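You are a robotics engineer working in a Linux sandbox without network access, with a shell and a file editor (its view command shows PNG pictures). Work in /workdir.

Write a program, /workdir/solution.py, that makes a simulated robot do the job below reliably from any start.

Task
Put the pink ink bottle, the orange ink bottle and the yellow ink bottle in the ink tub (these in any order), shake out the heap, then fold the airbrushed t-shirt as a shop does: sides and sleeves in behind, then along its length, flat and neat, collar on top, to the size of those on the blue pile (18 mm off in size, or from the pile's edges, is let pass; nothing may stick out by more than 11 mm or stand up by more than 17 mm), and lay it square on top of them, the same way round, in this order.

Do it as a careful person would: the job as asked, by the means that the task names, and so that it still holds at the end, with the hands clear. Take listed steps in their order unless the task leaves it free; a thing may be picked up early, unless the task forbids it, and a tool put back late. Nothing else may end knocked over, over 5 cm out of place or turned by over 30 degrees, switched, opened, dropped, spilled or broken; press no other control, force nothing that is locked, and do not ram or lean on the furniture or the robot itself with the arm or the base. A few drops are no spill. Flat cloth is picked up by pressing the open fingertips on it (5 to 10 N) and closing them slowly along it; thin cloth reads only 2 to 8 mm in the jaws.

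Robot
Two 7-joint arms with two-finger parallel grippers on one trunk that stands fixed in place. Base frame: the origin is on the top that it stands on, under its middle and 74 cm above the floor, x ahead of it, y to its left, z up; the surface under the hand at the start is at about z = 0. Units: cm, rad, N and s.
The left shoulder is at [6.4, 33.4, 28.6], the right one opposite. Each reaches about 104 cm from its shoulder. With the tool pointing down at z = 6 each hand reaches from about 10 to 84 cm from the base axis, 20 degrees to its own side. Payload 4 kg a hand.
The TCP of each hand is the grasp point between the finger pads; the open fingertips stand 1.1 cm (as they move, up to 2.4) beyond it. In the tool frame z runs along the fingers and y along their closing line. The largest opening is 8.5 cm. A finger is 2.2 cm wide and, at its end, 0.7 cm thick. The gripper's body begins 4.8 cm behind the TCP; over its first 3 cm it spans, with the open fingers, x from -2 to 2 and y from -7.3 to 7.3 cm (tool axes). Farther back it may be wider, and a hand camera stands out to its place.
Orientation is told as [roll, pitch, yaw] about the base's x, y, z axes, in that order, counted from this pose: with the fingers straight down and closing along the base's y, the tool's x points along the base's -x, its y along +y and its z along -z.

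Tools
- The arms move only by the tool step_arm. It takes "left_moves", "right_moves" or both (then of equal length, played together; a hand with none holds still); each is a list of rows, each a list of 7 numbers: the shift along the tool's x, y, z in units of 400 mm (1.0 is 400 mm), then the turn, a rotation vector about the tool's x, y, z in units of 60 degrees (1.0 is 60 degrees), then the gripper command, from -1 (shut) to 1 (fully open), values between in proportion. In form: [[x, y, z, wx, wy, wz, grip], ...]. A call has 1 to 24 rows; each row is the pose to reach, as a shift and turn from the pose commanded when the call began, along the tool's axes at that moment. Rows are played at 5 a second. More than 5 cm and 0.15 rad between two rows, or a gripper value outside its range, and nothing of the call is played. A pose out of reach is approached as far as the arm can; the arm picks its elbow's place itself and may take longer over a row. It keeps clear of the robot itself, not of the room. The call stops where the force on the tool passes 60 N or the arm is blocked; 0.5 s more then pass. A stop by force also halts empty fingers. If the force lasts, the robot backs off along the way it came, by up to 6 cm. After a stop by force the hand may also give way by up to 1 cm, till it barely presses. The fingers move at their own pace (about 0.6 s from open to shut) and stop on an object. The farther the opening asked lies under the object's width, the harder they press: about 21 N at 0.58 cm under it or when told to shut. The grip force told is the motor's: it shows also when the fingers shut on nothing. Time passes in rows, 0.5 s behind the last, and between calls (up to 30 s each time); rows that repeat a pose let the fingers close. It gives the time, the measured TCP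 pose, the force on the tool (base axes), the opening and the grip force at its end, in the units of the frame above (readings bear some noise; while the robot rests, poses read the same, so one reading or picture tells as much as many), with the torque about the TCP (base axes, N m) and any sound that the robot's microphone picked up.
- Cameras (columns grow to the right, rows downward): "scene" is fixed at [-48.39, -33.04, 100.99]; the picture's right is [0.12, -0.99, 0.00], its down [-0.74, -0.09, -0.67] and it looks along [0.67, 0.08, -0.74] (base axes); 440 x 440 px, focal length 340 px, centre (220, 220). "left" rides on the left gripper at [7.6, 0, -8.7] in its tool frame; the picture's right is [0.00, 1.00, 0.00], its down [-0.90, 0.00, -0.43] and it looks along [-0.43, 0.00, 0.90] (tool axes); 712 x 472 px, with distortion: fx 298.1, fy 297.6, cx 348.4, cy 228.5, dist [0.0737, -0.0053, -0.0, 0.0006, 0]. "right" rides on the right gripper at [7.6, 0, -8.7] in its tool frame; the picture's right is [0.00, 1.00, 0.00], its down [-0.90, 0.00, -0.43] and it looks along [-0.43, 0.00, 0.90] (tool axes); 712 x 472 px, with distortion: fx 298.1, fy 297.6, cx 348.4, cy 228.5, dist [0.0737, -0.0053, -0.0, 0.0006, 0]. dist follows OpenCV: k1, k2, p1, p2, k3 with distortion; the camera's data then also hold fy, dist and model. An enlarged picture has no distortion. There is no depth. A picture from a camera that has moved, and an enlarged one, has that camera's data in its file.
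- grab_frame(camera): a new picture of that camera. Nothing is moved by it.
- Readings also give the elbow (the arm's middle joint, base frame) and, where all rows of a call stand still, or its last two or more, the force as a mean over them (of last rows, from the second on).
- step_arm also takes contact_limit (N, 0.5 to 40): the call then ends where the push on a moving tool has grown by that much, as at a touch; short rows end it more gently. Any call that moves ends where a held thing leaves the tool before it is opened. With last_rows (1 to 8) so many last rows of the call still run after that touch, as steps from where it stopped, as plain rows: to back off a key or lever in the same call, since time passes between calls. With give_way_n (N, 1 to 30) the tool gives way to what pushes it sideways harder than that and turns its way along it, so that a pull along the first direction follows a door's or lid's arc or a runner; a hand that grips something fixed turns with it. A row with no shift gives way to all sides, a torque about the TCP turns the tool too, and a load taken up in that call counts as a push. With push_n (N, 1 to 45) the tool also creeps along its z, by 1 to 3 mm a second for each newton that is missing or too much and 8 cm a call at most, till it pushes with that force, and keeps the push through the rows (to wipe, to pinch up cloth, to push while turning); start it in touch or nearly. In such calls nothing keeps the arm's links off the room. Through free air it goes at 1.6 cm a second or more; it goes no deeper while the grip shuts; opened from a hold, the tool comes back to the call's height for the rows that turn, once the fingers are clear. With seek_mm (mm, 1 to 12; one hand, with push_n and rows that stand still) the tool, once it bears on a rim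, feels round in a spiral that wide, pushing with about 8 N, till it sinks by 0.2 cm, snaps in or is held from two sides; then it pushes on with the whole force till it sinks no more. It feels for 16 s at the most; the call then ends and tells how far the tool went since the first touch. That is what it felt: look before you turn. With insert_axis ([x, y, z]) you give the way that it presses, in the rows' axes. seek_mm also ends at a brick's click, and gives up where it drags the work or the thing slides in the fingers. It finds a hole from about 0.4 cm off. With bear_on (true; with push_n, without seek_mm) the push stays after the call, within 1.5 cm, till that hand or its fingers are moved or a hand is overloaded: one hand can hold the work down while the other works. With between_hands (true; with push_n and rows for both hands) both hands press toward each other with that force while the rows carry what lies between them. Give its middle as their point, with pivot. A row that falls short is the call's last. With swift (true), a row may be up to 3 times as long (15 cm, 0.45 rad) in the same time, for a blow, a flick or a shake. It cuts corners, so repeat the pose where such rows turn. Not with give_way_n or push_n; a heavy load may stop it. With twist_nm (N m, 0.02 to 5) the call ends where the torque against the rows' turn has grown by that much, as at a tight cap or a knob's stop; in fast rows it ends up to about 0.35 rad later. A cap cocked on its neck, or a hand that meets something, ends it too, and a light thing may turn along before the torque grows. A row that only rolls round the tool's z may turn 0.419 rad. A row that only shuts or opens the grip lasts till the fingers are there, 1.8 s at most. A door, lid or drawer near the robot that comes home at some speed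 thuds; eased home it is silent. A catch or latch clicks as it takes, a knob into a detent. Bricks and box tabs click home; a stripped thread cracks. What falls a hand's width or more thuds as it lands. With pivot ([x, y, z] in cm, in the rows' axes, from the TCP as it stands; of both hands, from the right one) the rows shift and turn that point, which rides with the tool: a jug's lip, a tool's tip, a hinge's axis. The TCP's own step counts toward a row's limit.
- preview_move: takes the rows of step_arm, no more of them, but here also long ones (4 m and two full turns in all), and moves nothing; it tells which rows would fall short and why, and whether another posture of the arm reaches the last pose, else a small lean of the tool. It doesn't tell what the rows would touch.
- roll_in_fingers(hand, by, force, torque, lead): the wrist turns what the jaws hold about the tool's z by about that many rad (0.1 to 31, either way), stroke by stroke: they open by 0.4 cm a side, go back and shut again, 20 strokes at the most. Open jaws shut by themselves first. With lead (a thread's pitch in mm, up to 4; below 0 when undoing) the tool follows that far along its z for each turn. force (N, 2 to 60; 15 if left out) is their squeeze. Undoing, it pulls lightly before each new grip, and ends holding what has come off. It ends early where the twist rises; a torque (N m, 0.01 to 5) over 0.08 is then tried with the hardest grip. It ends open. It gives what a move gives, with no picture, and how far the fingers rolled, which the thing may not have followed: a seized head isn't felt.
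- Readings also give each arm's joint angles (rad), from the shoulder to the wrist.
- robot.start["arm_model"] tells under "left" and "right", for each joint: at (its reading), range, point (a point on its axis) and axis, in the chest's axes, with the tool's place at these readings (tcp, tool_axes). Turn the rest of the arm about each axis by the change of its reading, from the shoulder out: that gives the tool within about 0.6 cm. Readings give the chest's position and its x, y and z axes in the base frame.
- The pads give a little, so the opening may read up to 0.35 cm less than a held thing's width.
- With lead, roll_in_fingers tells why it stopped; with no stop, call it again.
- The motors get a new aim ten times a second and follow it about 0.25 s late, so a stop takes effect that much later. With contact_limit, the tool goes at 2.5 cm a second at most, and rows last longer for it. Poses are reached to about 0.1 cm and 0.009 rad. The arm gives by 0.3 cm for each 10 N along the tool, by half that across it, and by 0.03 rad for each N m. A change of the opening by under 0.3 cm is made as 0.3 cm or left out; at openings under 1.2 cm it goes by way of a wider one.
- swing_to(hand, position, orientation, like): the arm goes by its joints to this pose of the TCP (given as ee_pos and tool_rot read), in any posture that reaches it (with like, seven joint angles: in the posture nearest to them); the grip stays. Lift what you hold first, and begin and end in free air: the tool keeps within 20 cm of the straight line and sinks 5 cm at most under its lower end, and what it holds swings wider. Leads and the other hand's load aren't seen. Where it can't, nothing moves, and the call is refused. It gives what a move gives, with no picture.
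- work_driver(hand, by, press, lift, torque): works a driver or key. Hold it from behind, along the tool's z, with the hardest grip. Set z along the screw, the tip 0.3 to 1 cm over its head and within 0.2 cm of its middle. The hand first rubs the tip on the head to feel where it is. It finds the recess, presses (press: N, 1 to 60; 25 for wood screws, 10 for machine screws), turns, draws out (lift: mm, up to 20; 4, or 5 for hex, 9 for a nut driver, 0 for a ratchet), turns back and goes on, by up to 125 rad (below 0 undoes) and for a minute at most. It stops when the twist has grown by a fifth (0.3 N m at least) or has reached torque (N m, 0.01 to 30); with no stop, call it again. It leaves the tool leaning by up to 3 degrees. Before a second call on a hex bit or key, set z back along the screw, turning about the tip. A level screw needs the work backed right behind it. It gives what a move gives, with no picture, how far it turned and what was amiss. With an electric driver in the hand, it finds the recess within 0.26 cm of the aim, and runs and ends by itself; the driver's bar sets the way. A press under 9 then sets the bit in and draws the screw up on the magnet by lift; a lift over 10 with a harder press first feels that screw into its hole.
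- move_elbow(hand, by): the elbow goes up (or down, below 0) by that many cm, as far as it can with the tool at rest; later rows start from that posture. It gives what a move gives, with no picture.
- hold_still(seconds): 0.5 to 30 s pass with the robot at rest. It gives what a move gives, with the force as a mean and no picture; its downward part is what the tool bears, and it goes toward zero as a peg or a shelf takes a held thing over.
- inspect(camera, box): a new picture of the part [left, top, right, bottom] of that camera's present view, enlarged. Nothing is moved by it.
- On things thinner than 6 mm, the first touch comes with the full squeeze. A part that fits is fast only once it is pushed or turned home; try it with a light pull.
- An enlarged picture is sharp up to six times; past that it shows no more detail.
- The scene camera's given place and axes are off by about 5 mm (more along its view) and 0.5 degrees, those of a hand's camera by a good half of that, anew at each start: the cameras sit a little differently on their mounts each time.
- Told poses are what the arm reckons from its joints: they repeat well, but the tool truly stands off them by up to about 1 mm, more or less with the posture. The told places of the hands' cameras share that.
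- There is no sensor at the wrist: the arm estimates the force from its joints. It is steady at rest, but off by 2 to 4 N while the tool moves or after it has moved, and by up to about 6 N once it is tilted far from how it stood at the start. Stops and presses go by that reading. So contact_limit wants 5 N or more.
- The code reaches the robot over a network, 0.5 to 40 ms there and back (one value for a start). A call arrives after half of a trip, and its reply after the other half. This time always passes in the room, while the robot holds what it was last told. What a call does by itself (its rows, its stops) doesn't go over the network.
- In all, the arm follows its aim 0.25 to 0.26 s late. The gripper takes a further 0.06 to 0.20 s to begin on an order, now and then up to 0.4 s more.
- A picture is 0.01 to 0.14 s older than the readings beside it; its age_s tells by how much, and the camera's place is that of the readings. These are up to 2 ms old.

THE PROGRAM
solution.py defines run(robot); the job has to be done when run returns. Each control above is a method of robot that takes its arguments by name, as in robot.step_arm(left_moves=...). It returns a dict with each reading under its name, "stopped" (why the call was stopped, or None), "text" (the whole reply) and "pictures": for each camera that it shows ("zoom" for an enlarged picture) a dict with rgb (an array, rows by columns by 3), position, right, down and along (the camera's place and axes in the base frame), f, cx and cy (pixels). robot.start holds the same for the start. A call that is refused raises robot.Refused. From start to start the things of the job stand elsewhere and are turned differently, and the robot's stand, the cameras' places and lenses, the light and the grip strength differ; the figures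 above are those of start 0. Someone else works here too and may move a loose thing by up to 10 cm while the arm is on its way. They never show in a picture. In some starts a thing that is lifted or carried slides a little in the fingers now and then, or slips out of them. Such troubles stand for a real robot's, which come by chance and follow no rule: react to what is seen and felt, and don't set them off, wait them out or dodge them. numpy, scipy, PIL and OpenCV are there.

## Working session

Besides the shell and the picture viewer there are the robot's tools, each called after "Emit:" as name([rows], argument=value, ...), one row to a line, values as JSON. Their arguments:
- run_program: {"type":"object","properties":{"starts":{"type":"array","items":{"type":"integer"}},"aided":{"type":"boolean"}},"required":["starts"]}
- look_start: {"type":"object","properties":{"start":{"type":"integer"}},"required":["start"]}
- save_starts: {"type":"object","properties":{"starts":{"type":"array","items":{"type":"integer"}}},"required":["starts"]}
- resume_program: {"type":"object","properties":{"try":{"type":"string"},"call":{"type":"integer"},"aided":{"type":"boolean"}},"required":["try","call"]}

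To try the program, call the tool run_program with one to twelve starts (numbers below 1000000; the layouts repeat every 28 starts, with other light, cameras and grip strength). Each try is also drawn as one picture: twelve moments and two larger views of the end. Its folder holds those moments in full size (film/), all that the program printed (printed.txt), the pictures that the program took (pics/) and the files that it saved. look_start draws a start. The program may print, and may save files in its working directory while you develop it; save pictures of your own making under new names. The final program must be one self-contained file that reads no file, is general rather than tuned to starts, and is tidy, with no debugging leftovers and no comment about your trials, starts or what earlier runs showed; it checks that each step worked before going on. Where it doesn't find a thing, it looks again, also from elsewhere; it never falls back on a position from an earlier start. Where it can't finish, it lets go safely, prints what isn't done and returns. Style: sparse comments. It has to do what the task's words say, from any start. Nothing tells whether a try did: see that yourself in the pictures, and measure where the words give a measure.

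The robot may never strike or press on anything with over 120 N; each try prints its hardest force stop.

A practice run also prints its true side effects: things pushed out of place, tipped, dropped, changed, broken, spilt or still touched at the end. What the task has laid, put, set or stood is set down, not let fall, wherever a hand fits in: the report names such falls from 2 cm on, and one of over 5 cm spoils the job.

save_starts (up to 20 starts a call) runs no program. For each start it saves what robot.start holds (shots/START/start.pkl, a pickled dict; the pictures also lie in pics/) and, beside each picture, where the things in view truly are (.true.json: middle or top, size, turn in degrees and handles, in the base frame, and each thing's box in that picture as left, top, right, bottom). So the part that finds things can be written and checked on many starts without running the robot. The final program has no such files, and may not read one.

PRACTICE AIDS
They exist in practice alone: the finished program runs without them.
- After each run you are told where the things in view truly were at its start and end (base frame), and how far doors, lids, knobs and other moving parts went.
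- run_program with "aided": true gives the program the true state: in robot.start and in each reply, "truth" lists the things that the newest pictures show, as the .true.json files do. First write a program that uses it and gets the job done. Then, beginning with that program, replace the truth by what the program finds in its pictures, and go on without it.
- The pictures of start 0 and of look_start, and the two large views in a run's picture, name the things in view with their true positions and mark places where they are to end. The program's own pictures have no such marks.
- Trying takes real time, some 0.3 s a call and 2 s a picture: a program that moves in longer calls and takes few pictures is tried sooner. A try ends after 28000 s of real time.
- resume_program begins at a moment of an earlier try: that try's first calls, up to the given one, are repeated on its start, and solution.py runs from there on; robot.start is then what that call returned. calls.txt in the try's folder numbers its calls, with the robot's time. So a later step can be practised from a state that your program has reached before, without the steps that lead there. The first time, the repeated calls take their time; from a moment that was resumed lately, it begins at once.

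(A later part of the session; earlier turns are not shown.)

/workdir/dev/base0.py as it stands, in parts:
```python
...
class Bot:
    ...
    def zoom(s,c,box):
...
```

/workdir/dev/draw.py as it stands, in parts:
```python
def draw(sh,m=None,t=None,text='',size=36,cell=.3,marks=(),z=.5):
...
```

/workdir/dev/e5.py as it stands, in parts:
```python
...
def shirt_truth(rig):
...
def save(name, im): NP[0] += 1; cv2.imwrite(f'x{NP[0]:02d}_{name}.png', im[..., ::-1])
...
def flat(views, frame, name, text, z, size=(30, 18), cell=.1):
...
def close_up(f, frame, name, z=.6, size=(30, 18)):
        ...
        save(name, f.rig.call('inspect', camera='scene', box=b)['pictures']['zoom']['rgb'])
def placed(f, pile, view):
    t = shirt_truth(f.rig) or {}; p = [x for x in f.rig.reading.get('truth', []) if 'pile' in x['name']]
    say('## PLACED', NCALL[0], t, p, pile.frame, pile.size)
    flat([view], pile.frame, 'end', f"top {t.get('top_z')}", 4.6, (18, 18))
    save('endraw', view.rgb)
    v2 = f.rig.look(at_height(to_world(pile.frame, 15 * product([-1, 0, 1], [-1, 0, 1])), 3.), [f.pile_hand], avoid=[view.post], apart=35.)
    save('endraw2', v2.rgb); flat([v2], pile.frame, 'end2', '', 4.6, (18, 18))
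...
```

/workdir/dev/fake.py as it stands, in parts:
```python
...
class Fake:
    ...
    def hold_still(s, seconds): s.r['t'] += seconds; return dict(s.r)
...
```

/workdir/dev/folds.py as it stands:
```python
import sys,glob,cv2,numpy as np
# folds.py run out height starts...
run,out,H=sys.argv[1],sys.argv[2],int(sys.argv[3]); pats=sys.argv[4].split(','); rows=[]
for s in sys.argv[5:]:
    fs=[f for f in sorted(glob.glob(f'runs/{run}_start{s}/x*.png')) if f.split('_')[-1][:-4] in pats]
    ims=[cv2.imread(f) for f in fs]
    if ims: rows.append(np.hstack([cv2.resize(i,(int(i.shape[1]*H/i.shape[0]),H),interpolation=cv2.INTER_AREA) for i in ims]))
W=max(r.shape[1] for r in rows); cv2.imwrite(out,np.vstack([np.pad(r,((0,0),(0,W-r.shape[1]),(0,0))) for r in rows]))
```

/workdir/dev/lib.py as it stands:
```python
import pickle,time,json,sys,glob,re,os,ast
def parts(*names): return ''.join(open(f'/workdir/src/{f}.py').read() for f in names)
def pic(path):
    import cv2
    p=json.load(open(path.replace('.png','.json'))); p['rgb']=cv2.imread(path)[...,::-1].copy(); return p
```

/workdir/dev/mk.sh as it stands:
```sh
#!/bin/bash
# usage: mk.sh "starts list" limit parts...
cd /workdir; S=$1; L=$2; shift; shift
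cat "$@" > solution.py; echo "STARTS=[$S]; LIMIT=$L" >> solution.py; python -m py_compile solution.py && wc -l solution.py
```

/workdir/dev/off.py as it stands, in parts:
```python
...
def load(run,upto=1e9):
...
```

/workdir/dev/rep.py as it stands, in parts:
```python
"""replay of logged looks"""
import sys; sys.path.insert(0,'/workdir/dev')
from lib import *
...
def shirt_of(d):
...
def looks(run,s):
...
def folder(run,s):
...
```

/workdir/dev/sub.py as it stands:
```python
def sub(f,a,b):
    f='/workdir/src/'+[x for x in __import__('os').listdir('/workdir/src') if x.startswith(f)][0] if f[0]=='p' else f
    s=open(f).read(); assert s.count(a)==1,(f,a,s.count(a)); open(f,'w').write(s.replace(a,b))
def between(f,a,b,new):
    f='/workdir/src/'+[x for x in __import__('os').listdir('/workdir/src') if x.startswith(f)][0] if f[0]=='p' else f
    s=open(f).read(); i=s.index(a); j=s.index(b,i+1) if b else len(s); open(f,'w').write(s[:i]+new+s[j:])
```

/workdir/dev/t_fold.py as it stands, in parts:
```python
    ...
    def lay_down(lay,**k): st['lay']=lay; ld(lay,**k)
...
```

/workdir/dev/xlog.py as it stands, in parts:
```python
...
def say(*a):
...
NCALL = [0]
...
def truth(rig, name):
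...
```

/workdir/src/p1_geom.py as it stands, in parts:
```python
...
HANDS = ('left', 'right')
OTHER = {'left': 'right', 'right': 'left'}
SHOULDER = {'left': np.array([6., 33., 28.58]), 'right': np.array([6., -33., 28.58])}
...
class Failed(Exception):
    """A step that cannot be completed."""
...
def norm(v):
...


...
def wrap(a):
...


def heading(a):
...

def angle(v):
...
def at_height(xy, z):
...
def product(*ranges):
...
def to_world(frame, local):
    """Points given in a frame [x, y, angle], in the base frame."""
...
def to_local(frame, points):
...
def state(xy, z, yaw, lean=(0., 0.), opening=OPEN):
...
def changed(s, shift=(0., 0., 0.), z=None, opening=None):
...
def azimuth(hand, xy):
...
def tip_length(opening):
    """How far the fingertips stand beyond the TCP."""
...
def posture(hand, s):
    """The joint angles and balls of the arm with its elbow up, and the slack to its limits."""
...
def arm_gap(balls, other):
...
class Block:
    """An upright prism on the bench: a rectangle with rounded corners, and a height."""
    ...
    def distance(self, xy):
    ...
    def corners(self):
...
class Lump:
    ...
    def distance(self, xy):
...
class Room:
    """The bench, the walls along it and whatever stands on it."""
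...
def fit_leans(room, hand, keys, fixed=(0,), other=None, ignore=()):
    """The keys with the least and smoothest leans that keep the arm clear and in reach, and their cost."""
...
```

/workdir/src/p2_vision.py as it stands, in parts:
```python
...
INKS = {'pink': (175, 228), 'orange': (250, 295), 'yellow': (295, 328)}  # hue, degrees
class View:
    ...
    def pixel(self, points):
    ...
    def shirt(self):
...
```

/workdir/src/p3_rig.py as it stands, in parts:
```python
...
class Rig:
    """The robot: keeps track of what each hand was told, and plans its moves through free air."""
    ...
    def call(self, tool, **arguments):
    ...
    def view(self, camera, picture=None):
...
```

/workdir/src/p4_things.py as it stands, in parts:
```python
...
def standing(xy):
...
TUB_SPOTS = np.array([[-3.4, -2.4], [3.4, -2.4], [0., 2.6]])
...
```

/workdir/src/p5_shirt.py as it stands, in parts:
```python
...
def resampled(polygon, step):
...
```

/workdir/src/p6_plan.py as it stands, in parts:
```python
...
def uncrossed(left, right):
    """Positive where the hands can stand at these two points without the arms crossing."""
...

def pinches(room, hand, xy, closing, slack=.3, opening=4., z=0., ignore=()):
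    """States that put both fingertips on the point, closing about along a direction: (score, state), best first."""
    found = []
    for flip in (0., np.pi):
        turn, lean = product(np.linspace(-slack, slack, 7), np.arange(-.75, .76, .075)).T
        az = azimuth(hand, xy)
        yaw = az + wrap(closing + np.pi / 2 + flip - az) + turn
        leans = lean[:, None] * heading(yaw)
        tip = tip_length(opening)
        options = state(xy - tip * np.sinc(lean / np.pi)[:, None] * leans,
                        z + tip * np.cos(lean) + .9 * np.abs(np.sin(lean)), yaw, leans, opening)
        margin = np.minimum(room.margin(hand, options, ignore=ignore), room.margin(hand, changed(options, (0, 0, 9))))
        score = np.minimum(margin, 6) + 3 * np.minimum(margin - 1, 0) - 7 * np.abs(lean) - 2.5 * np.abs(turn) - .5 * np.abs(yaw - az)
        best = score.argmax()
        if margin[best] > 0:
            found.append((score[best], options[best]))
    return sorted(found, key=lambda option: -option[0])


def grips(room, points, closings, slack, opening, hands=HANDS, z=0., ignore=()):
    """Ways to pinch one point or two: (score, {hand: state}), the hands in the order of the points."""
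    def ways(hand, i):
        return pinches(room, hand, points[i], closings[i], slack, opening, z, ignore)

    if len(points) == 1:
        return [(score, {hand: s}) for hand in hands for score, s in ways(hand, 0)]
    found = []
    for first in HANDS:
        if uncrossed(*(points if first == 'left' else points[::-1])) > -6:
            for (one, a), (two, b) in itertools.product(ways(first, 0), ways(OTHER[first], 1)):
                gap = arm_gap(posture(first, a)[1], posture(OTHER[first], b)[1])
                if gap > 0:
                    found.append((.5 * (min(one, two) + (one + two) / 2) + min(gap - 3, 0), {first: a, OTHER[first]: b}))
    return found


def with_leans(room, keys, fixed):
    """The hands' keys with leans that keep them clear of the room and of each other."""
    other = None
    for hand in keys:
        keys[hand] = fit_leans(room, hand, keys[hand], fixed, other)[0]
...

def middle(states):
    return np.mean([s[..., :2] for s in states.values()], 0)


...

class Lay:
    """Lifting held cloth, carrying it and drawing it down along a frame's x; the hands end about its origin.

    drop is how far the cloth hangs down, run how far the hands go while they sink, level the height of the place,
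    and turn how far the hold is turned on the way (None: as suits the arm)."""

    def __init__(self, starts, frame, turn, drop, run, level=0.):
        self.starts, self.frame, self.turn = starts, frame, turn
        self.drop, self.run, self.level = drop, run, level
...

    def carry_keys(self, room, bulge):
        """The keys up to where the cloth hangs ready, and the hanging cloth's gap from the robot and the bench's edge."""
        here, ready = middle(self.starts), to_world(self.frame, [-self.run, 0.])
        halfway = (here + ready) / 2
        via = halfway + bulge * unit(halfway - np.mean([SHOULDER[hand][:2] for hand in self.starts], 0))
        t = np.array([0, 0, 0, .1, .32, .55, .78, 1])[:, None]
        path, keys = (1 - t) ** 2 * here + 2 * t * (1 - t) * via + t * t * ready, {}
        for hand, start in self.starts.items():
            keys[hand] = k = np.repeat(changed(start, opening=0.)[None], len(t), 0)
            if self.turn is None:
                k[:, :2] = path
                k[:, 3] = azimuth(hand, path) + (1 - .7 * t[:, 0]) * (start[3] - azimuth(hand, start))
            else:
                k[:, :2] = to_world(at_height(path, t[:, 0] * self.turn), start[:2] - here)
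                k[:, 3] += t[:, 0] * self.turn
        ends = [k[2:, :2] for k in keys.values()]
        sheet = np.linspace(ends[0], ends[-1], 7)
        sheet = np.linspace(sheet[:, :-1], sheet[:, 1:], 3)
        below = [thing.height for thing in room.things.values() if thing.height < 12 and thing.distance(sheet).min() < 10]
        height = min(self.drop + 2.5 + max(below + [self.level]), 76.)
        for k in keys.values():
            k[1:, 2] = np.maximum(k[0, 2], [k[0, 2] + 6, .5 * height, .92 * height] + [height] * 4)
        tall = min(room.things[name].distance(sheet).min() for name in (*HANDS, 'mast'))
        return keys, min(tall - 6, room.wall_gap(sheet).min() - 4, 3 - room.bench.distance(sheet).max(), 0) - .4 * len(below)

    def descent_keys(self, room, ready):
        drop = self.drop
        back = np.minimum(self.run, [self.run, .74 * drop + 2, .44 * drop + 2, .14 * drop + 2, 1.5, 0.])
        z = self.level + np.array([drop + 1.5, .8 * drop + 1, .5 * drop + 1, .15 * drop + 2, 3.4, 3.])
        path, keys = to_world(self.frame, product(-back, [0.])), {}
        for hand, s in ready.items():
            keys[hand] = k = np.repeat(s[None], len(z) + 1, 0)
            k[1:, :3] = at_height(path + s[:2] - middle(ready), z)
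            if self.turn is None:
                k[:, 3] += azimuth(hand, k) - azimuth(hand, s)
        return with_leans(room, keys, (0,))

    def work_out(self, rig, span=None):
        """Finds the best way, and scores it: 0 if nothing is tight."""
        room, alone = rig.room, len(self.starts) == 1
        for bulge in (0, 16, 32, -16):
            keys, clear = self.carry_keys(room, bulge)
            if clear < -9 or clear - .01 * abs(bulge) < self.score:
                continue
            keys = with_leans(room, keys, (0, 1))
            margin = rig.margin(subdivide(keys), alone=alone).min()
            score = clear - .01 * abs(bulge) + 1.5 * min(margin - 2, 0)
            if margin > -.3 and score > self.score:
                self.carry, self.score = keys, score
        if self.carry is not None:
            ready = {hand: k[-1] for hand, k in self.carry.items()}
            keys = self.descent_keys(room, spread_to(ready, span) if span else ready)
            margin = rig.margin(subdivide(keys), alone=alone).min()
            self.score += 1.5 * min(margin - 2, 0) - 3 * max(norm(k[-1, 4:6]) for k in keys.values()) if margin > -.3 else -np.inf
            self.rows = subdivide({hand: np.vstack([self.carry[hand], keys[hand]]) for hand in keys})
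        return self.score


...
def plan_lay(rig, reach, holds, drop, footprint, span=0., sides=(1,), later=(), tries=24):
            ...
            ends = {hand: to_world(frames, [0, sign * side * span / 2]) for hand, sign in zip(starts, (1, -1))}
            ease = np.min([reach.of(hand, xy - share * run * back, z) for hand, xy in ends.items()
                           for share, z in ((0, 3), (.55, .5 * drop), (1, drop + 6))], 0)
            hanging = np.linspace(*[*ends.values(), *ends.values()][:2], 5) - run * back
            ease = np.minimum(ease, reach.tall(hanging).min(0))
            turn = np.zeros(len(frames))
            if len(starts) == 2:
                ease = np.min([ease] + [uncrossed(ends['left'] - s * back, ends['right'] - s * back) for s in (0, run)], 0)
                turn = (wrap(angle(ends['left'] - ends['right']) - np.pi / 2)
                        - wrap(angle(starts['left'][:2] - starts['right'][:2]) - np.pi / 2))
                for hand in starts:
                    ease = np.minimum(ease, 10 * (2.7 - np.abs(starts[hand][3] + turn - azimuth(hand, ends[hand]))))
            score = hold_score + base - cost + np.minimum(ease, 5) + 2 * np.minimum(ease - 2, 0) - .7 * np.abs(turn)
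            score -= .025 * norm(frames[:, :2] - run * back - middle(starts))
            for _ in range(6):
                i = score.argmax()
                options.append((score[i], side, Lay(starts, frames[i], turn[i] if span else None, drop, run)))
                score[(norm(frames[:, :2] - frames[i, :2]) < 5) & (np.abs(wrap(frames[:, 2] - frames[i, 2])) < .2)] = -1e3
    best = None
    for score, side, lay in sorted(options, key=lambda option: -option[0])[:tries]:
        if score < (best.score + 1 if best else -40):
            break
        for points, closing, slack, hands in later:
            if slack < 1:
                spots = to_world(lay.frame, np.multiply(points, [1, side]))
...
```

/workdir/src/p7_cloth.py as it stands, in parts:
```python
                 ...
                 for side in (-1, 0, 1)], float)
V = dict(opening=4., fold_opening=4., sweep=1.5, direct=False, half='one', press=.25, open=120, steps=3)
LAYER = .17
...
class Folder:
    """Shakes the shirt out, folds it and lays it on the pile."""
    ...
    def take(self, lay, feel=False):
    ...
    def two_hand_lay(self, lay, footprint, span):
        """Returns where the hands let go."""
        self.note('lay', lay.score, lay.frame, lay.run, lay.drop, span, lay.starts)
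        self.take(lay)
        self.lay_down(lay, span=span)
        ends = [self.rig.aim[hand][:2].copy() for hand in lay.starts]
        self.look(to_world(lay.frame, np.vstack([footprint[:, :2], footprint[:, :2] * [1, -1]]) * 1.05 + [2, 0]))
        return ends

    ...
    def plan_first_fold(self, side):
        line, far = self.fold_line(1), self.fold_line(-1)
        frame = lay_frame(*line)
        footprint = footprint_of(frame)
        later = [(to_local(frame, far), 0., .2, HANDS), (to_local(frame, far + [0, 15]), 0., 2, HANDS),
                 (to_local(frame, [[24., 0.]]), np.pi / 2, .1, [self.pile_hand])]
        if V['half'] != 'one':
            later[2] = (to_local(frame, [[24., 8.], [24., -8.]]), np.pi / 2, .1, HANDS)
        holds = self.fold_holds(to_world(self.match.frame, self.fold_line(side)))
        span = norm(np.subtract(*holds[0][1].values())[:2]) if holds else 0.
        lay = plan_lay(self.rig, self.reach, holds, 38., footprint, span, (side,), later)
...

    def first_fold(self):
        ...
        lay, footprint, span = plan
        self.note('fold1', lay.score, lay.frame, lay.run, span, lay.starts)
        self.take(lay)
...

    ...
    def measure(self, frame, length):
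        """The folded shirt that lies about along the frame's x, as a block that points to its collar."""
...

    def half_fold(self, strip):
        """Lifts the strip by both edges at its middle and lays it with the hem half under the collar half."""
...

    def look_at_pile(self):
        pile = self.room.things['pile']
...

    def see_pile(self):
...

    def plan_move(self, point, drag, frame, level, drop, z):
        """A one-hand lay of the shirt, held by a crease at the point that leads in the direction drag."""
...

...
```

```bash
cd /workdir && cp -r src /tmp/src_008 && grep -A9 "## PUSH" runs/009_start12/log.txt | cut -c1-150 | head -12; grep -A9 "## PUSH" runs/009_start16/log.txt | cut -c1-200 | head -12; python - <<'EOF'
import sys; sys.path.insert(0,'/workdir/dev')
from sub import *
between('p6','def pinches(','def middle(','''def pinches(room, hand, xy, closing, slack=.3, opening=4., z=0., ignore=()):
    """For each way round, the best states that put both fingertips on the point, closing about along a direction."""
    found = []
    for flip in (0., np.pi):
        turn, lean = product(np.linspace(-slack, slack, 5), np.arange(-.75, .76, .075)).T
        az = azimuth(hand, xy)
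        yaw = az + wrap(closing + np.pi / 2 + flip - az) + turn
        leans = lean[:, None] * heading(yaw)
        tip = tip_length(opening)
        options = state(xy - tip * np.sinc(lean / np.pi)[:, None] * leans,
                        z + tip * np.cos(lean) + .9 * np.abs(np.sin(lean)), yaw, leans, opening)
        margin = np.minimum(room.margin(hand, options, ignore=ignore), room.margin(hand, changed(options, (0, 0, 9))))
        score = np.minimum(margin, 6) + 3 * np.minimum(margin - 1, 0) - 7 * np.abs(lean) - 2.5 * np.abs(turn) - .5 * np.abs(yaw - az)
        best = [i for i in np.argsort(-score)[:45] if margin[i] > 0]
        if best:
            found.append((score[best], options[best]))
    return found


def grips(room, points, closings, slack, opening, hands=HANDS, z=0., ignore=()):
    """Ways to pinch one point or two, the first with one of these hands: (score, {hand: state}), in the points' order."""
    def ways(hand, i):
        return pinches(room, hand, points[i], closings[i], slack, opening, z, ignore)

    if len(points) == 1:
        return [(scores[0], {hand: states[0]}) for hand in hands for scores, states in ways(hand, 0)]
    found = []
    for first in hands:
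        if uncrossed(*(points if first == 'left' else points[::-1])) > -6:
            for (one, a), (two, b) in itertools.product(ways(first, 0), ways(OTHER[first], 1)):
                gap = arm_gap(posture(first, a)[1][:, None], posture(OTHER[first], b)[1])
                score = .5 * np.minimum(one[:, None], two) + .25 * (one[:, None] + two) + np.minimum(gap - 3, 0) - 99 * (gap < 0)
                i, j = np.unravel_index(score.argmax(), score.shape)
                if gap[i, j] > 0:
                    found.append((score[i, j], {first: a[i], OTHER[first]: b[j]}))
    return found


def with_leans(room, keys, fixed):
    """The hands' keys with leans that keep them clear of the room and of each other."""
    hands = sorted(keys, key=lambda hand: -norm(keys[hand][-1][:2] - SHOULDER[hand][:2]))
    other = None
    for hand in (hands + hands[:1])[:2 * len(hands) - 1]:
        keys[hand] = fit_leans(room, hand, keys[hand], fixed, other)[0]
        other = posture(hand, keys[hand])[1]
    return keys


''')
between('p6','class Lay:','    def carry_keys','''def drawing(drop, run):
    """The way (rows x, z) of a hold that draws its cloth down flat behind it, and ends at x = 0."""
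    back = np.minimum(run, [run, .74 * drop + 2, .44 * drop + 2, .14 * drop + 2, 1.5, 0.])
    return np.column_stack([-back, [drop + 1.5, .8 * drop + 1, .5 * drop + 1, .15 * drop + 2, 3.4, 3.]])


def turn_between(starts, ends):
    """How far two hands turn about each other from their starts to their ends, without crossing."""
    return (wrap(angle(ends['left'] - ends['right']) - np.pi / 2)
            - wrap(angle(starts['left'][:2] - starts['right'][:2]) - np.pi / 2))


class Lay:
    """Lifting held cloth, carrying it and letting it down along a way (rows x, z) in a frame.

    drop is how far the cloth hangs down, turn how far the hold is turned while carried (None: as suits the arm)."""

    def __init__(self, starts, frame, turn, drop, way):
        self.starts, self.frame, self.turn, self.drop, self.way = starts, frame, turn, drop, way
        self.carry, self.rows, self.score = None, None, -np.inf

''')
sub('p6',"to_world(self.frame, [-self.run, 0.])","to_world(self.frame, [self.way[0, 0], 0.])")
sub('p6',"height = min(self.drop + 2.5 + max(below + [self.level]), 76.)","height = min(max(self.drop + 2.5 + max(below, default=0.), self.way[0, 1] + 1), 76.)")
between('p6','    def descent_keys','    def work_out','''    def descent_keys(self, room, ready):
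        path, keys = to_world(self.frame, self.way * [1, 0]), {}
        for hand, s in ready.items():
            keys[hand] = k = np.repeat(s[None], len(path) + 1, 0)
            k[1:, :3] = at_height(path + s[:2] - middle(ready), self.way[:, 1])
            if self.turn is None:
                k[:, 3] += azimuth(hand, k) - azimuth(hand, s)
        return with_leans(room, keys, (0,))

''')
sub('p6',"""                turn = (wrap(angle(ends['left'] - ends['right']) - np.pi / 2)
                        - wrap(angle(starts['left'][:2] - starts['right'][:2]) - np.pi / 2))
""","""                turn = turn_between(starts, ends)
""")
sub('p6',"turn[i] if span else None, drop, run)))","turn[i] if span else None, drop, drawing(drop, run))))")
sub('p7',"lay.score, lay.frame, lay.run, lay.drop, span","lay.score, lay.frame, lay.way[0], lay.drop, span")
sub('p7',"self.note('fold1', lay.score, lay.frame, lay.run, span","self.note('fold1', lay.score, lay.frame, lay.way[0], span")
between('p7','    def half_fold','    def look_at_pile','')
between('p7','    def plan_move',None,'''    def shoulder_holds(self, strip, hands=HANDS):
        """Holds on both shoulders of the strip, the one at +y first, and how far they are from its hem."""
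        along, points = heading(strip.frame[2]), []
        for side in (1, -1):
            edge = self.shirt.edge(to_world(strip.frame, [strip.size[0] / 2 - 9, side * V['hold_y']]), along, 12)
            if edge is None:
                raise Failed('the shirt is out of shape')
            points.append(edge - V['inset'] * along)
        holds = grips(self.room, points, [strip.frame[2]] * 2, .15, V['fold_opening'], hands, LAYER)
        return holds, to_local(strip.frame, points)[:, 0].mean() + strip.size[0] / 2

    def plan_last_fold(self, strip, pile):
        """A lay by the shoulders: the lower half goes face down on the pile, the collar half back over it."""
        holds, drop = self.shoulder_holds(strip)
        hem, fold = pile.size[0] / 2 + V['hem'], -pile.size[0] / 2
        end, rest = pile.size[0] / 2 + V['collar'] - strip.size[0] + drop, drop - hem + fold
        way = np.array([[hem + 1, drop + 3], [hem, drop], [fold, rest], [fold + 2, rest - .5], [end - 5, 8.], [end - 1.2, 4.8], [end, 4.2]])
        way[:, 1] += pile.height - .2
        options = []
        for score, starts in holds:
            ends = {hand: to_world(pile.frame, [0, side * V['hold_y']]) for hand, side in zip(starts, (1, -1))}
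            lay = Lay(starts, pile.frame, turn_between(starts, ends), drop, way)
            lay.score = score + lay.work_out(self.rig)
            options.append(lay)
        if not options or max(lay.score for lay in options) < -40:
            raise Failed('the shirt cannot be brought to the pile')
        return max(options, key=lambda lay: lay.score)

    def last_fold(self, lay):
        self.note('last', lay.score, lay.frame, lay.turn, lay.drop, lay.starts)
        self.take(lay)
        self.lay_down(lay, shake=False, crease=True)
''')
sub('p7',"half='one', press=.25, open=120, steps=3)","press=.25, open=100, steps=3, hold_y=8., inset=2.8, hem=-1.5, collar=.5)")
sub('p7',"""        later = [(to_local(frame, far), 0., .2, HANDS), (to_local(frame, far + [0, 15]), 0., 2, HANDS),
                 (to_local(frame, [[24., 0.]]), np.pi / 2, .1, [self.pile_hand])]
        if V['half'] != 'one':
            later[2] = (to_local(frame, [[24., 8.], [24., -8.]]), np.pi / 2, .1, HANDS)
""","""        later = [(to_local(frame, far), 0., .2, HANDS), (to_local(frame, far + [0, 15]), 0., 2, HANDS)]
""")
EOF
cat > dev/t_z2.py <<'EOF'
import sys; sys.path.insert(0,'/workdir/dev')
from rep import *
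for s in map(int,sys.argv[1:]):
    rig,f=folder('008',s); log=open(f'runs/008_start{s}/log.txt').read(); n=int(re.findall(r'FOLD2 (\d+)',log)[0])
    d=[d for d in looks('008',s) if d['call']==n][0]; f.shirt=shirt_of(d); m=re.findall(r'measured \[(.*?)\] \[(.*?)\]',log)[0]
    strip=Block(np.fromstring(m[0],sep=' '),np.fromstring(m[1],sep=' '),3.); room=rig.room; pile=room.things['pile']
    print('==',s,'hem',rig.tab(to_world(strip.frame,[-24,0])),'collar',rig.tab(to_world(strip.frame,[24,0])),'size',strip.size,'pile',rig.tab(pile.xy),'near',rig.tab(SHOULDER[f.pile_hand]),f.pile_hand)
    holds,drop=f.shoulder_holds(strip); print(drop,[(round(a),list(b)) for a,b in holds])
    for ab in ([rig.tab(pile.xy)]+([(42,38),(48,30),(54,38)] if s in(0,1,4,5,8) else [(42,58),(48,62),(36,62)])):
        P=Block([*rig.W(*ab),pile.frame[2]],pile.size,4.3); room.things['pile']=P; t=time.time()
        try: lay=f.plan_last_fold(strip,P); print('  ',np.array(ab),'gap %.0f score %.0f turn %.1f'%(strip.distance(resampled(P.corners(),2)).min(),lay.score,lay.turn),list(lay.starts),'t%.1f'%(time.time()-t))
        except Failed as e: print('  ',np.array(ab),e)
EOF
(python dev/t_z2.py 4 5 1 8 > /tmp/a.txt 2>&1 &) ; python dev/t_z2.py 24 2 13 20 14; sleep 3; cat /tmp/a.txt
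```

```text
## PUSH 2 (np.float64(23.707351389744186), array([36.11, 80.67,  6.  ,  1.63,  0.  , -0.  ,  8.5 ]))
[16 t=44.7 R=100] step 10  |l [36.09, 80.58, 14.04] F[-1.4, -0.6, 0.4] w8.51 
[17 t=46.6 R=102] swin  {'hand': 'left'} |l [36.02, 80.63, 14.0] F[-0.2, -0.5, -0.9] w8.51 
[18 t=47.5 R=103] step 2  |l [36.13, 80.74, 6.03] F[-0.9, 0.1, 0.0] w8.51 
[19 t=49.3 R=106] step 6 {'push_n': 12} |l [36.28, 80.77, 4.7] F[-2.2, -0.4, 9.4] w8.56 
[20 t=50.8 R=108] step 5  |l [36.49, 76.16, 4.7] F[-1.8, 5.1, 9.3] w8.56 
[21 t=52.3 R=111] step 5  |l [36.87, 71.21, 4.7] F[-2.5, 6.5, 8.6] w8.56 
[22 t=53.8 R=114] step 5  |l [37.25, 66.27, 4.67] F[-1.8, 7.5, 10.3] w8.61 
[23 t=55.2 R=116] step 4  |l [37.1, 65.74, 13.74] F[-0.3, -0.1, -0.7] w8.51 
[24 t=57.3 R=118] step 7  |l [35.88, 63.77, 37.82] F[-1.4, 0.1, -0.9] w8.51 
--
## PUSH 2 (np.float64(16.465505034971688), array([37.29, 66.43,  6.  ,  1.63, -0.  ,  0.  ,  8.5 ]))
## PUSH 1 (np.float64(15.84155225999148), array([ 12.75, -84.17,   1.9 ,  -1.53,  -0.01,   0.35,   8.5 ]))
[14 t=35.8 R=77] step 8  |r [12.86, -84.12, 13.86] F[0.4, 0.9, -0.1] w8.52 
[15 t=39.4 R=80] swin  {'hand': 'right'} |r [12.8, -84.17, 13.94] F[0.8, 0.4, 1.2] w8.52 
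[16 t=40.5 R=81] step 3  |r [12.78, -84.23, 1.95] F[-0.7, 0.2, 0.2] w8.52 
[17 t=42.5 R=83] step 7  |r [12.59, -78.09, 1.98] F[-0.1, -3.4, 3.2] w8.52 
[18 t=44.4 R=86] step 7  |r [12.3, -72.02, 2.1] F[2.3, -3.2, 4.5] w8.6 
[19 t=46.3 R=90] step 7  |r [12.03, -66.02, 2.13] F[0.8, -5.9, 8.1] w8.64 
[20 t=47.2 R=91] step 4  |r [12.06, -66.71, 6.99] F[1.5, 1.5, 0.0] w8.52 STOP stopped in row 3 (right hand): the held thing left the tool; the commanded pose is now the measured one
Traceback (most recent call last):
  File "solution.py", line 2009, in run
== 24 hem [37.3 74.8] collar [55.  30.1] size [48.5 23.4] pile [17.3 57.3] near [60.8 15.9] left
44.980000000000004 [(0, ['right', 'left']), (0, ['right', 'left']), (1, ['right', 'left']), (3, ['right', 'left'])]
   [17.3 57.3] gap 0 score 1 turn -0.2 ['right', 'left'] t1.4
   [42 58] gap -12 score 1 turn -0.2 ['right', 'left'] t1.4
   [48 62] gap -11 score 1 turn -0.2 ['right', 'left'] t1.4
   [36 62] gap -12 score 1 turn -0.2 ['right', 'left'] t1.4
== 2 hem [34.2 68.4] collar [82.1 71.1] size [47.3 22.1] pile [18.5 61.5] near [60.5 25.3] left
43.69 [(-3, ['right', 'left']), (-4, ['right', 'left']), (-4, ['right', 'left'])]
   [18.5 61.5] the shirt cannot be brought to the pile
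   [42 58] the shirt cannot be brought to the pile
   [48 62] the shirt cannot be brought to the pile
   [36 62] the shirt cannot be brought to the pile
== 13 hem [151.7  61.5] collar [103.7  62.5] size [48.  23.4] pile [17.9 56.7] near [64.5 30. ] left
44.42 [(4, ['left', 'right']), (5, ['left', 'right']), (-1, ['left', 'right']), (4, ['left', 'right']), (4, ['right', 'left']), (4, ['right', 'left']), (1, ['right', 'left']), (5, ['right', 'left'])]
   [17.9 56.7] the shirt cannot be brought to the pile
   [42 58] gap 48 score 1 turn 1.3 ['right', 'left'] t3.1
   [48 62] gap 42 score 1 turn 1.3 ['right', 'left'] t2.8
   [36 62] gap 54 score -0 turn 1.3 ['right', 'left'] t2.5
== 20 hem [79.2 55. ] collar [31.2 54.5] size [48.5 22.3] pile [14.3 53.2] near [65.  30.5] left
44.8 []
   [14.3 53.2] the shirt cannot be brought to the pile
   [42 58] the shirt cannot be brought to the pile
   [48 62] the shirt cannot be brought to the pile
   [36 62] the shirt cannot be brought to the pile
== 14 hem [34.  65.6] collar [81.2 56.9] size [47.7 23. ] pile [15.8 55.8] near [65.4 10.6] left
44.129999999999995 [(4, ['right', 'left']), (2, ['right', 'left'])]
   [15.8 55.8] gap 5 score 1 turn -1.3 ['right', 'left'] t0.7
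   [42 58] gap -11 score 2 turn -1.3 ['right', 'left'] t0.8
   [48 62] gap -11 score 2 turn -1.3 ['right', 'left'] t0.6
   [36 62] gap -11 score 2 turn -1.3 ['right', 'left'] t0.8
== 4 hem [105.5  51.5] collar [151.1  36.4] size [48.4 22.8] pile [17.7 52.1] near [65. 68.] right
44.83000000000001 []
   [17.7 52.1] the shirt cannot be brought to the pile
   [42 38] the shirt cannot be brought to the pile
   [48 30] the shirt cannot be brought to the pile
   [54 38] the shirt cannot be brought to the pile
== 5 hem [96.7 28.8] collar [143.6  39.1] size [48.7 23.4] pile [17.1 51.5] near [55.  68.5] right
44.989999999999995 []
   [17.1 51.5] the shirt cannot be brought to the pile
   [42 38] the shirt cannot be brought to the pile
   [48 30] the shirt cannot be brought to the pile
   [54 38] the shirt cannot be brought to the pile
== 1 hem [105.7  37.7] collar [152.8  46.9] size [48.2 23.4] pile [17.9 52.6] near [64.5 69. ] right
44.55 []
   [17.9 52.6] the shirt cannot be brought to the pile
   [42 38] the shirt cannot be brought to the pile
   [48 30] the shirt cannot be brought to the pile
   [54 38] the shirt cannot be brought to the pile
== 8 hem [105.3  25.6] collar [153.3  26.7] size [49.  22.7] pile [18.2 57.1] near [55. 69.] right
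45.24999999999999 []
   [18.2 57.1] the shirt cannot be brought to the pile
   [42 38] the shirt cannot be brought to the pile
   [48 30] the shirt cannot be brought to the pile
   [54 38] the shirt cannot be brought to the pile
```

```bash
cd /workdir && cat > solution.py <<'EOF'
import time
def run(robot):
    t=time.time(); print(sorted(robot.start.keys()))
    for _ in range(6): robot.hold_still(seconds=2)
    print(t%10000, time.time()%10000)
EOF
```

```text
(no output)
```

Emit:
resume_program(try="009_start6", call=3, aided=true)

```text
start 6: the program ran to its end; ended at 20 s after 6 calls; force stops 0; side effects: none; picture: runs/010_start6/film.png
truly, at the start (base frame, cm): pink ink bottle middle [5.6, -18.6, 5.0], turned -66.0 degrees; ink tub inside top [18.9, -3.4, 0.4], turned -89.0 degrees; orange ink bottle middle [16.1, -22.7, 5.0], turned -76.0 degrees; yellow ink bottle middle [27.5, -21.6, 5.0], turned -96.0 degrees; airbrushed t-shirt middle [45.7, -84.3, 3.2], its own corners (two of the hem, then the upper outer ends) [[49.8, -88.9, 0.2], [45.6, -82.6, 0.1], [47.2, -73.2, 0.8], [52.5, -81.1, 1.3]], the middle of its top edge [47.4, -72.3, 0.4], 19% lying open; polishing cloth middle [59.2, -15.0, 2.0], its own corners [[59.3, -16.1, 0.1], [63.7, -5.9, 0.1], [61.5, -7.0, 3.8], [50.2, -28.0, 0.1]], 29% lying open; folded t-shirt middle [19.1, -82.6, 3.1], turned -88.0 degrees; folded t-shirt middle [20.0, -82.0, 1.0], turned -90.0 degrees; ink tub middle [18.9, -3.4, 2.3], turned -89.0 degrees
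truly, at the end (base frame, cm): pink ink bottle middle [5.6, -18.6, 5.0], turned -66.0 degrees; ink tub inside top [18.9, -3.4, 0.4], turned -89.0 degrees; orange ink bottle middle [16.1, -22.7, 5.0], turned -76.0 degrees; yellow ink bottle middle [27.5, -21.6, 5.0], turned -96.0 degrees; airbrushed t-shirt middle [45.7, -84.3, 3.2], its own corners (two of the hem, then the upper outer ends) [[49.8, -88.9, 0.2], [45.6, -82.6, 0.1], [47.2, -73.2, 0.8], [52.5, -81.1, 1.3]], the middle of its top edge [47.4, -72.3, 0.4], 19% lying open; polishing cloth middle [59.2, -15.0, 2.0], its own corners [[59.3, -16.1, 0.1], [63.7, -5.9, 0.1], [61.5, -7.0, 3.8], [50.2, -28.0, 0.1]], 29% lying open; folded t-shirt middle [19.1, -82.6, 3.1], turned -88.0 degrees; folded t-shirt middle [20.0, -82.0, 1.0], turned -90.0 degrees; ink tub middle [18.9, -3.4, 2.3], turned -89.0 degrees
['arm_model', 'chest axes', 'chest position', 'left_ee_pos', 'left_elbow', 'left_force', 'left_grasp_force', 'left_joint angles', 'left_tool_rot', 'left_torque', 'left_width', 'pictures', 'right_ee_pos', 'right_elbow', 'right_force', 'right_grasp_force', 'right_joint angles', 'right_tool_rot', 'right_torque', 'right_width', 'stopped', 't', 'taken', 'text', 'truth']
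107.81626749038696 117.60668849945068
```

Emit:
resume_program(try="009_start12", call=3, aided=true)

```text
start 12: the program ran to its end; ended at 20 s after 6 calls; force stops 0; side effects: none; picture: runs/011_start12/film.png
truly, at the start (base frame, cm): pink ink bottle middle [42.9, 17.2, 5.0], turned 65.0 degrees; ink tub inside top [32.5, 5.0, 0.4], turned 89.0 degrees; orange ink bottle middle [33.5, 20.1, 5.0], turned 114.0 degrees; yellow ink bottle middle [25.5, 22.3, 5.0], turned 67.0 degrees; airbrushed t-shirt middle [-3.6, 83.3, 3.2], its own corners (two of the hem, then the upper outer ends) [[-6.1, 88.9, 0.2], [-4.1, 81.6, 0.1], [-8.5, 73.1, 0.8], [-11.1, 82.2, 1.3]], the middle of its top edge [-8.9, 72.3, 0.4], 19% lying open; ink tub middle [32.5, 5.0, 2.3], turned 89.0 degrees
truly, at the end (base frame, cm): pink ink bottle middle [42.9, 17.2, 5.0], turned 65.0 degrees; ink tub inside top [32.5, 5.0, 0.4], turned 89.0 degrees; orange ink bottle middle [33.5, 20.1, 5.0], turned 114.0 degrees; yellow ink bottle middle [25.5, 22.3, 5.0], turned 67.0 degrees; airbrushed t-shirt middle [-3.6, 83.3, 3.2], its own corners (two of the hem, then the upper outer ends) [[-6.1, 88.9, 0.2], [-4.1, 81.6, 0.1], [-8.5, 73.1, 0.8], [-11.1, 82.2, 1.3]], the middle of its top edge [-8.9, 72.3, 0.4], 19% lying open; ink tub middle [32.5, 5.0, 2.3], turned 89.0 degrees
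['arm_model', 'chest axes', 'chest position', 'left_ee_pos', 'left_elbow', 'left_force', 'left_grasp_force', 'left_joint angles', 'left_tool_rot', 'left_torque', 'left_width', 'pictures', 'right_ee_pos', 'right_elbow', 'right_force', 'right_grasp_force', 'right_joint angles', 'right_tool_rot', 'right_torque', 'right_width', 'stopped', 't', 'taken', 'text', 'truth']
158.33891773223877 168.54593563079834
```

```bash
cd /workdir && python - <<'EOF'
s=open('dev/e5.py').read()
i=s.index('def placed(')
open('dev/h0.py','w').write(s[:i]+'''def zoom(f, xy, z, name, half=70):
    v = f.rig.view('scene'); uv = v.pixel(at_height(xy, z)); b = np.clip([uv[0] - half, uv[1] - half, uv[0] + half, uv[1] + half], 0, 439).astype(int).tolist()
    if b[2] - b[0] > 30 and b[3] - b[1] > 30: save(name, f.rig.call('inspect', camera='scene', box=b)['pictures']['zoom']['rgb'])
def placed(f, pile, n=3):
    rig = f.rig; views = [f.look_at_pile()]; t = shirt_truth(rig) or {}
    say('## PLACED', NCALL[0], 'top', t.get('top_z'), 'corners', to_local(pile.frame, t['corners']).ravel(), 'own', to_local(pile.frame, t['own_corners'] + [t['neck']]).ravel(), [c[2] for c in t['own_corners'] + [t['neck']]], t['centre'][2], [(x['centre'], x['yaw']) for x in truth(rig, 'folded t-shirt')], pile.frame, pile.size)
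    for _ in range(n - 1):
        views.append(rig.look(at_height(to_world(pile.frame, 13 * product([-1, 0, 1], [-1, 0, 1])), 5.), [f.pile_hand], avoid=[v.post for v in views], apart=16.))
    flat(views[:1], pile.frame, 'end', f"top {t.get('top_z')}", 6., (18, 18)); flat(views, pile.frame, 'all', '', 6., (18, 18))
    zoom(f, pile.xy, 5., 'side', 55)
def resumed(robot, near):
    rig = Rig(robot); d = pickle.load(open(f'/workdir/rooms/{K % 28}.pkl', 'rb')); T = {}
    for k, v in d.items():
        o = (Block if 'frame' in v else Lump).__new__(Block if 'frame' in v else Lump); o.__dict__.update(v); T[k] = o
    b = T.pop('bench'); rig.room = room = Room(b, [np.sign(to_local(b.frame, T['heap'].xy)[1])]); room.things.update(T)
    for i, k in zip(INKS, TUB_SPOTS): room.things[i] = standing(to_world(room.things['tub'].frame, k))
    look = Folder.look; Folder.look = lambda s, n: None; f = Folder(rig); Folder.look = look
    f.look(near); return f
''')
EOF
cat > dev/e7.py <<'EOF'
def _hang2(self):
    a = self.rig.aim; zoom(self, middle(a), a['left'][2] - 22, 'hang', 95)
Folder.hanging = _hang2
def run(robot):
    try:
        frame = np.array([42.22, 17.53, -3.55]); f = resumed(robot, to_world(frame, product([-27, 0, 27], [-14, 14])))
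        strip = f.measure(np.array([*to_world(frame, [-24, 0]), frame[2]]), 48.); close_up(f, strip.frame, 'f2')
        pile = f.see_pile(); flat([f.rig.view(f.pile_hand)], pile.frame, 'pile', '', 3.8, (18, 18))
        f.last_fold(f.plan_last_fold(strip, pile)); placed(f, pile)
    except Exception as e:
        say(traceback.format_exc()); print('error', repr(e)[:150])
EOF
cat > dev/b.sh <<'EOF'
#!/bin/bash
cd /workdir; dev/mk.sh "$1" $2 src/p[1-9]*.py dev/xlog.py dev/draw.py dev/h0.py ${3:-dev/e5.py}
EOF
dev/b.sh "24" 9999 dev/e7.py; python -m pyflakes solution.py 2>/dev/null | head; sed -n 199,203p runs/008_start24/calls.txt
```

```text
2041 solution.py
199 488.4 s step_arm
200 488.4 s grab_frame
201 488.5 s grab_frame
202 497.5 s step_arm
203 500.6 s step_arm
```

Emit:
resume_program(try="008_start24", call=201, aided=true)

```text
start 24: the program ran to its end; ended at 546 s after 31 calls; force stops 0; side effects: none; picture: runs/012_start24/film.png
truly, at the start (base frame, cm): pink ink bottle middle [28.6, -13.3, 5.0], turned 35.0 degrees; ink tub inside top [13.2, -17.6, 0.4], turned 52.0 degrees; orange ink bottle middle [25.0, -8.2, 5.0], turned 24.0 degrees; yellow ink bottle middle [16.5, -1.3, 5.0], turned 59.0 degrees; airbrushed t-shirt middle [42.4, 62.4, 3.2], its own corners (two of the hem, then the upper outer ends) [[43.8, 68.4, 0.2], [41.0, 61.3, 0.1], [32.4, 57.2, 0.8], [35.9, 66.1, 1.3]], the middle of its top edge [31.6, 56.9, 0.4], 19% lying open; folded t-shirt middle [66.2, 34.1, 3.1], turned 56.0 degrees; folded t-shirt middle [64.5, 34.0, 1.0], turned 54.0 degrees
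truly, at the end (base frame, cm): pink ink bottle middle [17.4, -16.5, 5.4], turned 23.0 degrees; orange ink bottle middle [11.6, -16.0, 5.4], turned 50.0 degrees; yellow ink bottle middle [13.3, -21.6, 5.4], turned 96.0 degrees; airbrushed t-shirt middle [66.7, 36.5, 4.8], its own corners (two of the hem, then the upper outer ends) [[55.0, 32.8, 4.3], [69.3, 49.3, 1.2], [69.9, 36.7, 5.7], [63.8, 20.2, 0.8]], the middle of its top edge [59.8, 39.8, 6.4], 31% lying open; folded t-shirt middle [66.2, 34.1, 3.1], turned 56.0 degrees; folded t-shirt middle [64.5, 34.0, 1.0], turned 54.0 degrees
```

```bash
cd /workdir; cut -c1-330 runs/012_start24/log.txt | tail -50; python dev/folds.py 012 /tmp/f1.png 480 f2,pile,hang,end,side 24
```

```text
[1 t=495.1 R=1946] step 1  |l [37.32, 19.66, 49.96] F[-0.1, 2.2, 0.2] w8.5 
[2 t=495.1 R=1948] grab  {'camera': 'left'} 
[3 t=495.1 R=1948] grab  {'camera': 'scene'} 
## LOOK 1 call 3 area 1117 score 59 print 111 frame [67.   12.8   2.72] {'own_corners': [[60.7, -0.3, 0.2], [64.8, 14.5, 0.8], [27.6, 20.6, 0.1], [30.9, 21.4, 1.6]], 'neck': [20.4, 26.1, 0.2], 'lies_open': 0.59, 'top_z': 3.0, 'size': None}
## R=1949 measured [42.24 17.46 -3.55] [48.47 23.4 ] taper 0.46784240150093725 out 0.5784876092980262
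[4 t=499.4 R=1954] step 8  |l [56.95, 43.14, 37.92] F[1.4, 1.9, 1.1] w8.5 
[5 t=499.4 R=1956] grab  {'camera': 'left'} 
[6 t=499.4 R=1958] grab  {'camera': 'left'} 
## R=1959 last 1.3062671764347562 [66.38 34.86  2.51] -0.19845249032447443 44.82067579492618 {'right': array([20.03, 18.34,  2.39,  1.01, -0.  , -0.  ,  4.  ]), 'left': array([27.08, 33.59,  2.56,  1.01, -0.2 , -0.32,  4.  ])}
[7 t=504.9 R=1966] step 13  |r [20.09, 18.27, 11.18] F[0.6, -1.8, 0.9] w4.0 
[8 t=508.1 R=1970] step 13  |l [36.43, 36.61, 19.89] F[1.8, 3.3, 1.2] w5.4 
[9 t=510.7 R=1973] swin  {'hand': 'left'} |l [36.48, 36.67, 19.87] F[-0.1, 1.5, 2.3] w5.4 
[10 t=512.6 R=1975] step 6  |l [27.02, 33.55, 11.6] F[0.5, 1.5, 1.8] w4.0 
[11 t=512.6 R=1977] grab  {'camera': 'right'} 
[12 t=513.8 R=1980] step 3  |l [27.01, 33.63, 3.14] F[1.4, 2.2, 2.9] w4.0 |r [19.97, 18.29, 2.92] F[0.8, -2.9, 0.5] w4.03 
[13 t=517.7 R=2013] step 8  |l [27.23, 33.59, 2.92] F[3.0, 1.3, 14.7] w0.65 |r [20.18, 18.48, 2.82] F[2.5, -1.0, 8.4] w0.36 
[14 t=518.5 R=2021] step 1  |l [27.08, 33.61, 4.02] F[0.1, 1.8, 1.0] w0.58 |r [20.0, 18.34, 3.79] F[1.2, 0.7, -0.4] w0.32 
[15 t=520.4 R=2037] step 6  |l [27.76, 33.87, 30.88] F[1.2, 2.1, 0.8] w0.58 |r [20.76, 18.59, 30.87] F[1.0, -1.7, -0.2] w0.32 
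[16 t=521.6 R=2044] step 3  |l [29.9, 34.73, 44.21] F[0.5, 1.8, 0.4] w0.5 |r [22.72, 19.59, 44.28] F[0.6, -1.8, -0.2] w0.32 
[17 t=522.8 R=2056] swin  {'hand': 'left'} |l [29.89, 34.75, 44.25] F[1.4, 2.0, -0.5] w0.5 
[18 t=526.2 R=2103] step 10  |l [62.18, 48.2, 52.98] F[0.0, -1.3, 0.1] w0.5 |r [52.36, 34.62, 52.96] F[1.6, -3.5, 0.9] w0.32 
[19 t=526.2 R=2105] grab  {'camera': 'scene'} 
[20 t=526.2 R=2106] insp  {'camera': 'scene', 'box': [262, 150, 439, 340]} 
[21 t=531.5 R=2169] step 19  |l [64.45, 46.53, 8.38] F[-0.7, 0.0, 3.0] w0.5 |r [54.4, 33.16, 8.18] F[2.1, -3.7, 2.1] w0.29 
[22 t=534.0 R=2184] step 7  |l [61.48, 48.73, 17.15] F[-0.8, 0.7, 0.5] w8.53 |r [51.45, 35.33, 17.04] F[0.8, -2.3, 0.2] w8.53 
[23 t=536.5 R=2187] step 5  |r [38.91, 18.17, 25.94] F[1.9, -3.5, 1.1] w8.53 
[24 t=538.6 R=2189] step 7  |l [58.05, 32.9, 38.13] F[-0.8, 0.8, -0.4] w8.53 
[25 t=538.6 R=2191] grab  {'camera': 'left'} 
## PLACED 25 top 9.5 corners [ -7.81  14.55  -9.46 -14.03  11.72 -10.81   8.67   9.63] own [  7.98   8.38   6.17 -13.38  -1.75  -3.56  -6.56  13.36   8.23  -0.11] [4.3, 1.2, 5.7, 0.8, 6.4] 4.8 [([66.2, 34.1, 3.1], 56.0), ([64.5, 34.0, 1.0], 54.0)] [66.38 34.86  2.51] [23.77 20.99]
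[26 t=542.4 R=2194] step 11  |l [65.82, 20.99, 50.09] F[-0.6, 0.2, -0.1] w8.53 
[27 t=542.4 R=2196] grab  {'camera': 'left'} 
[28 t=545.0 R=2199] step 9  |l [48.17, 41.68, 50.09] F[-0.6, 1.1, -2.3] w8.53 
[29 t=545.0 R=2200] grab  {'camera': 'left'} 
[30 t=545.0 R=2202] grab  {'camera': 'scene'} 
[31 t=545.0 R=2203] insp  {'camera': 'scene', 'box': [275, 289, 385, 399]} 
```

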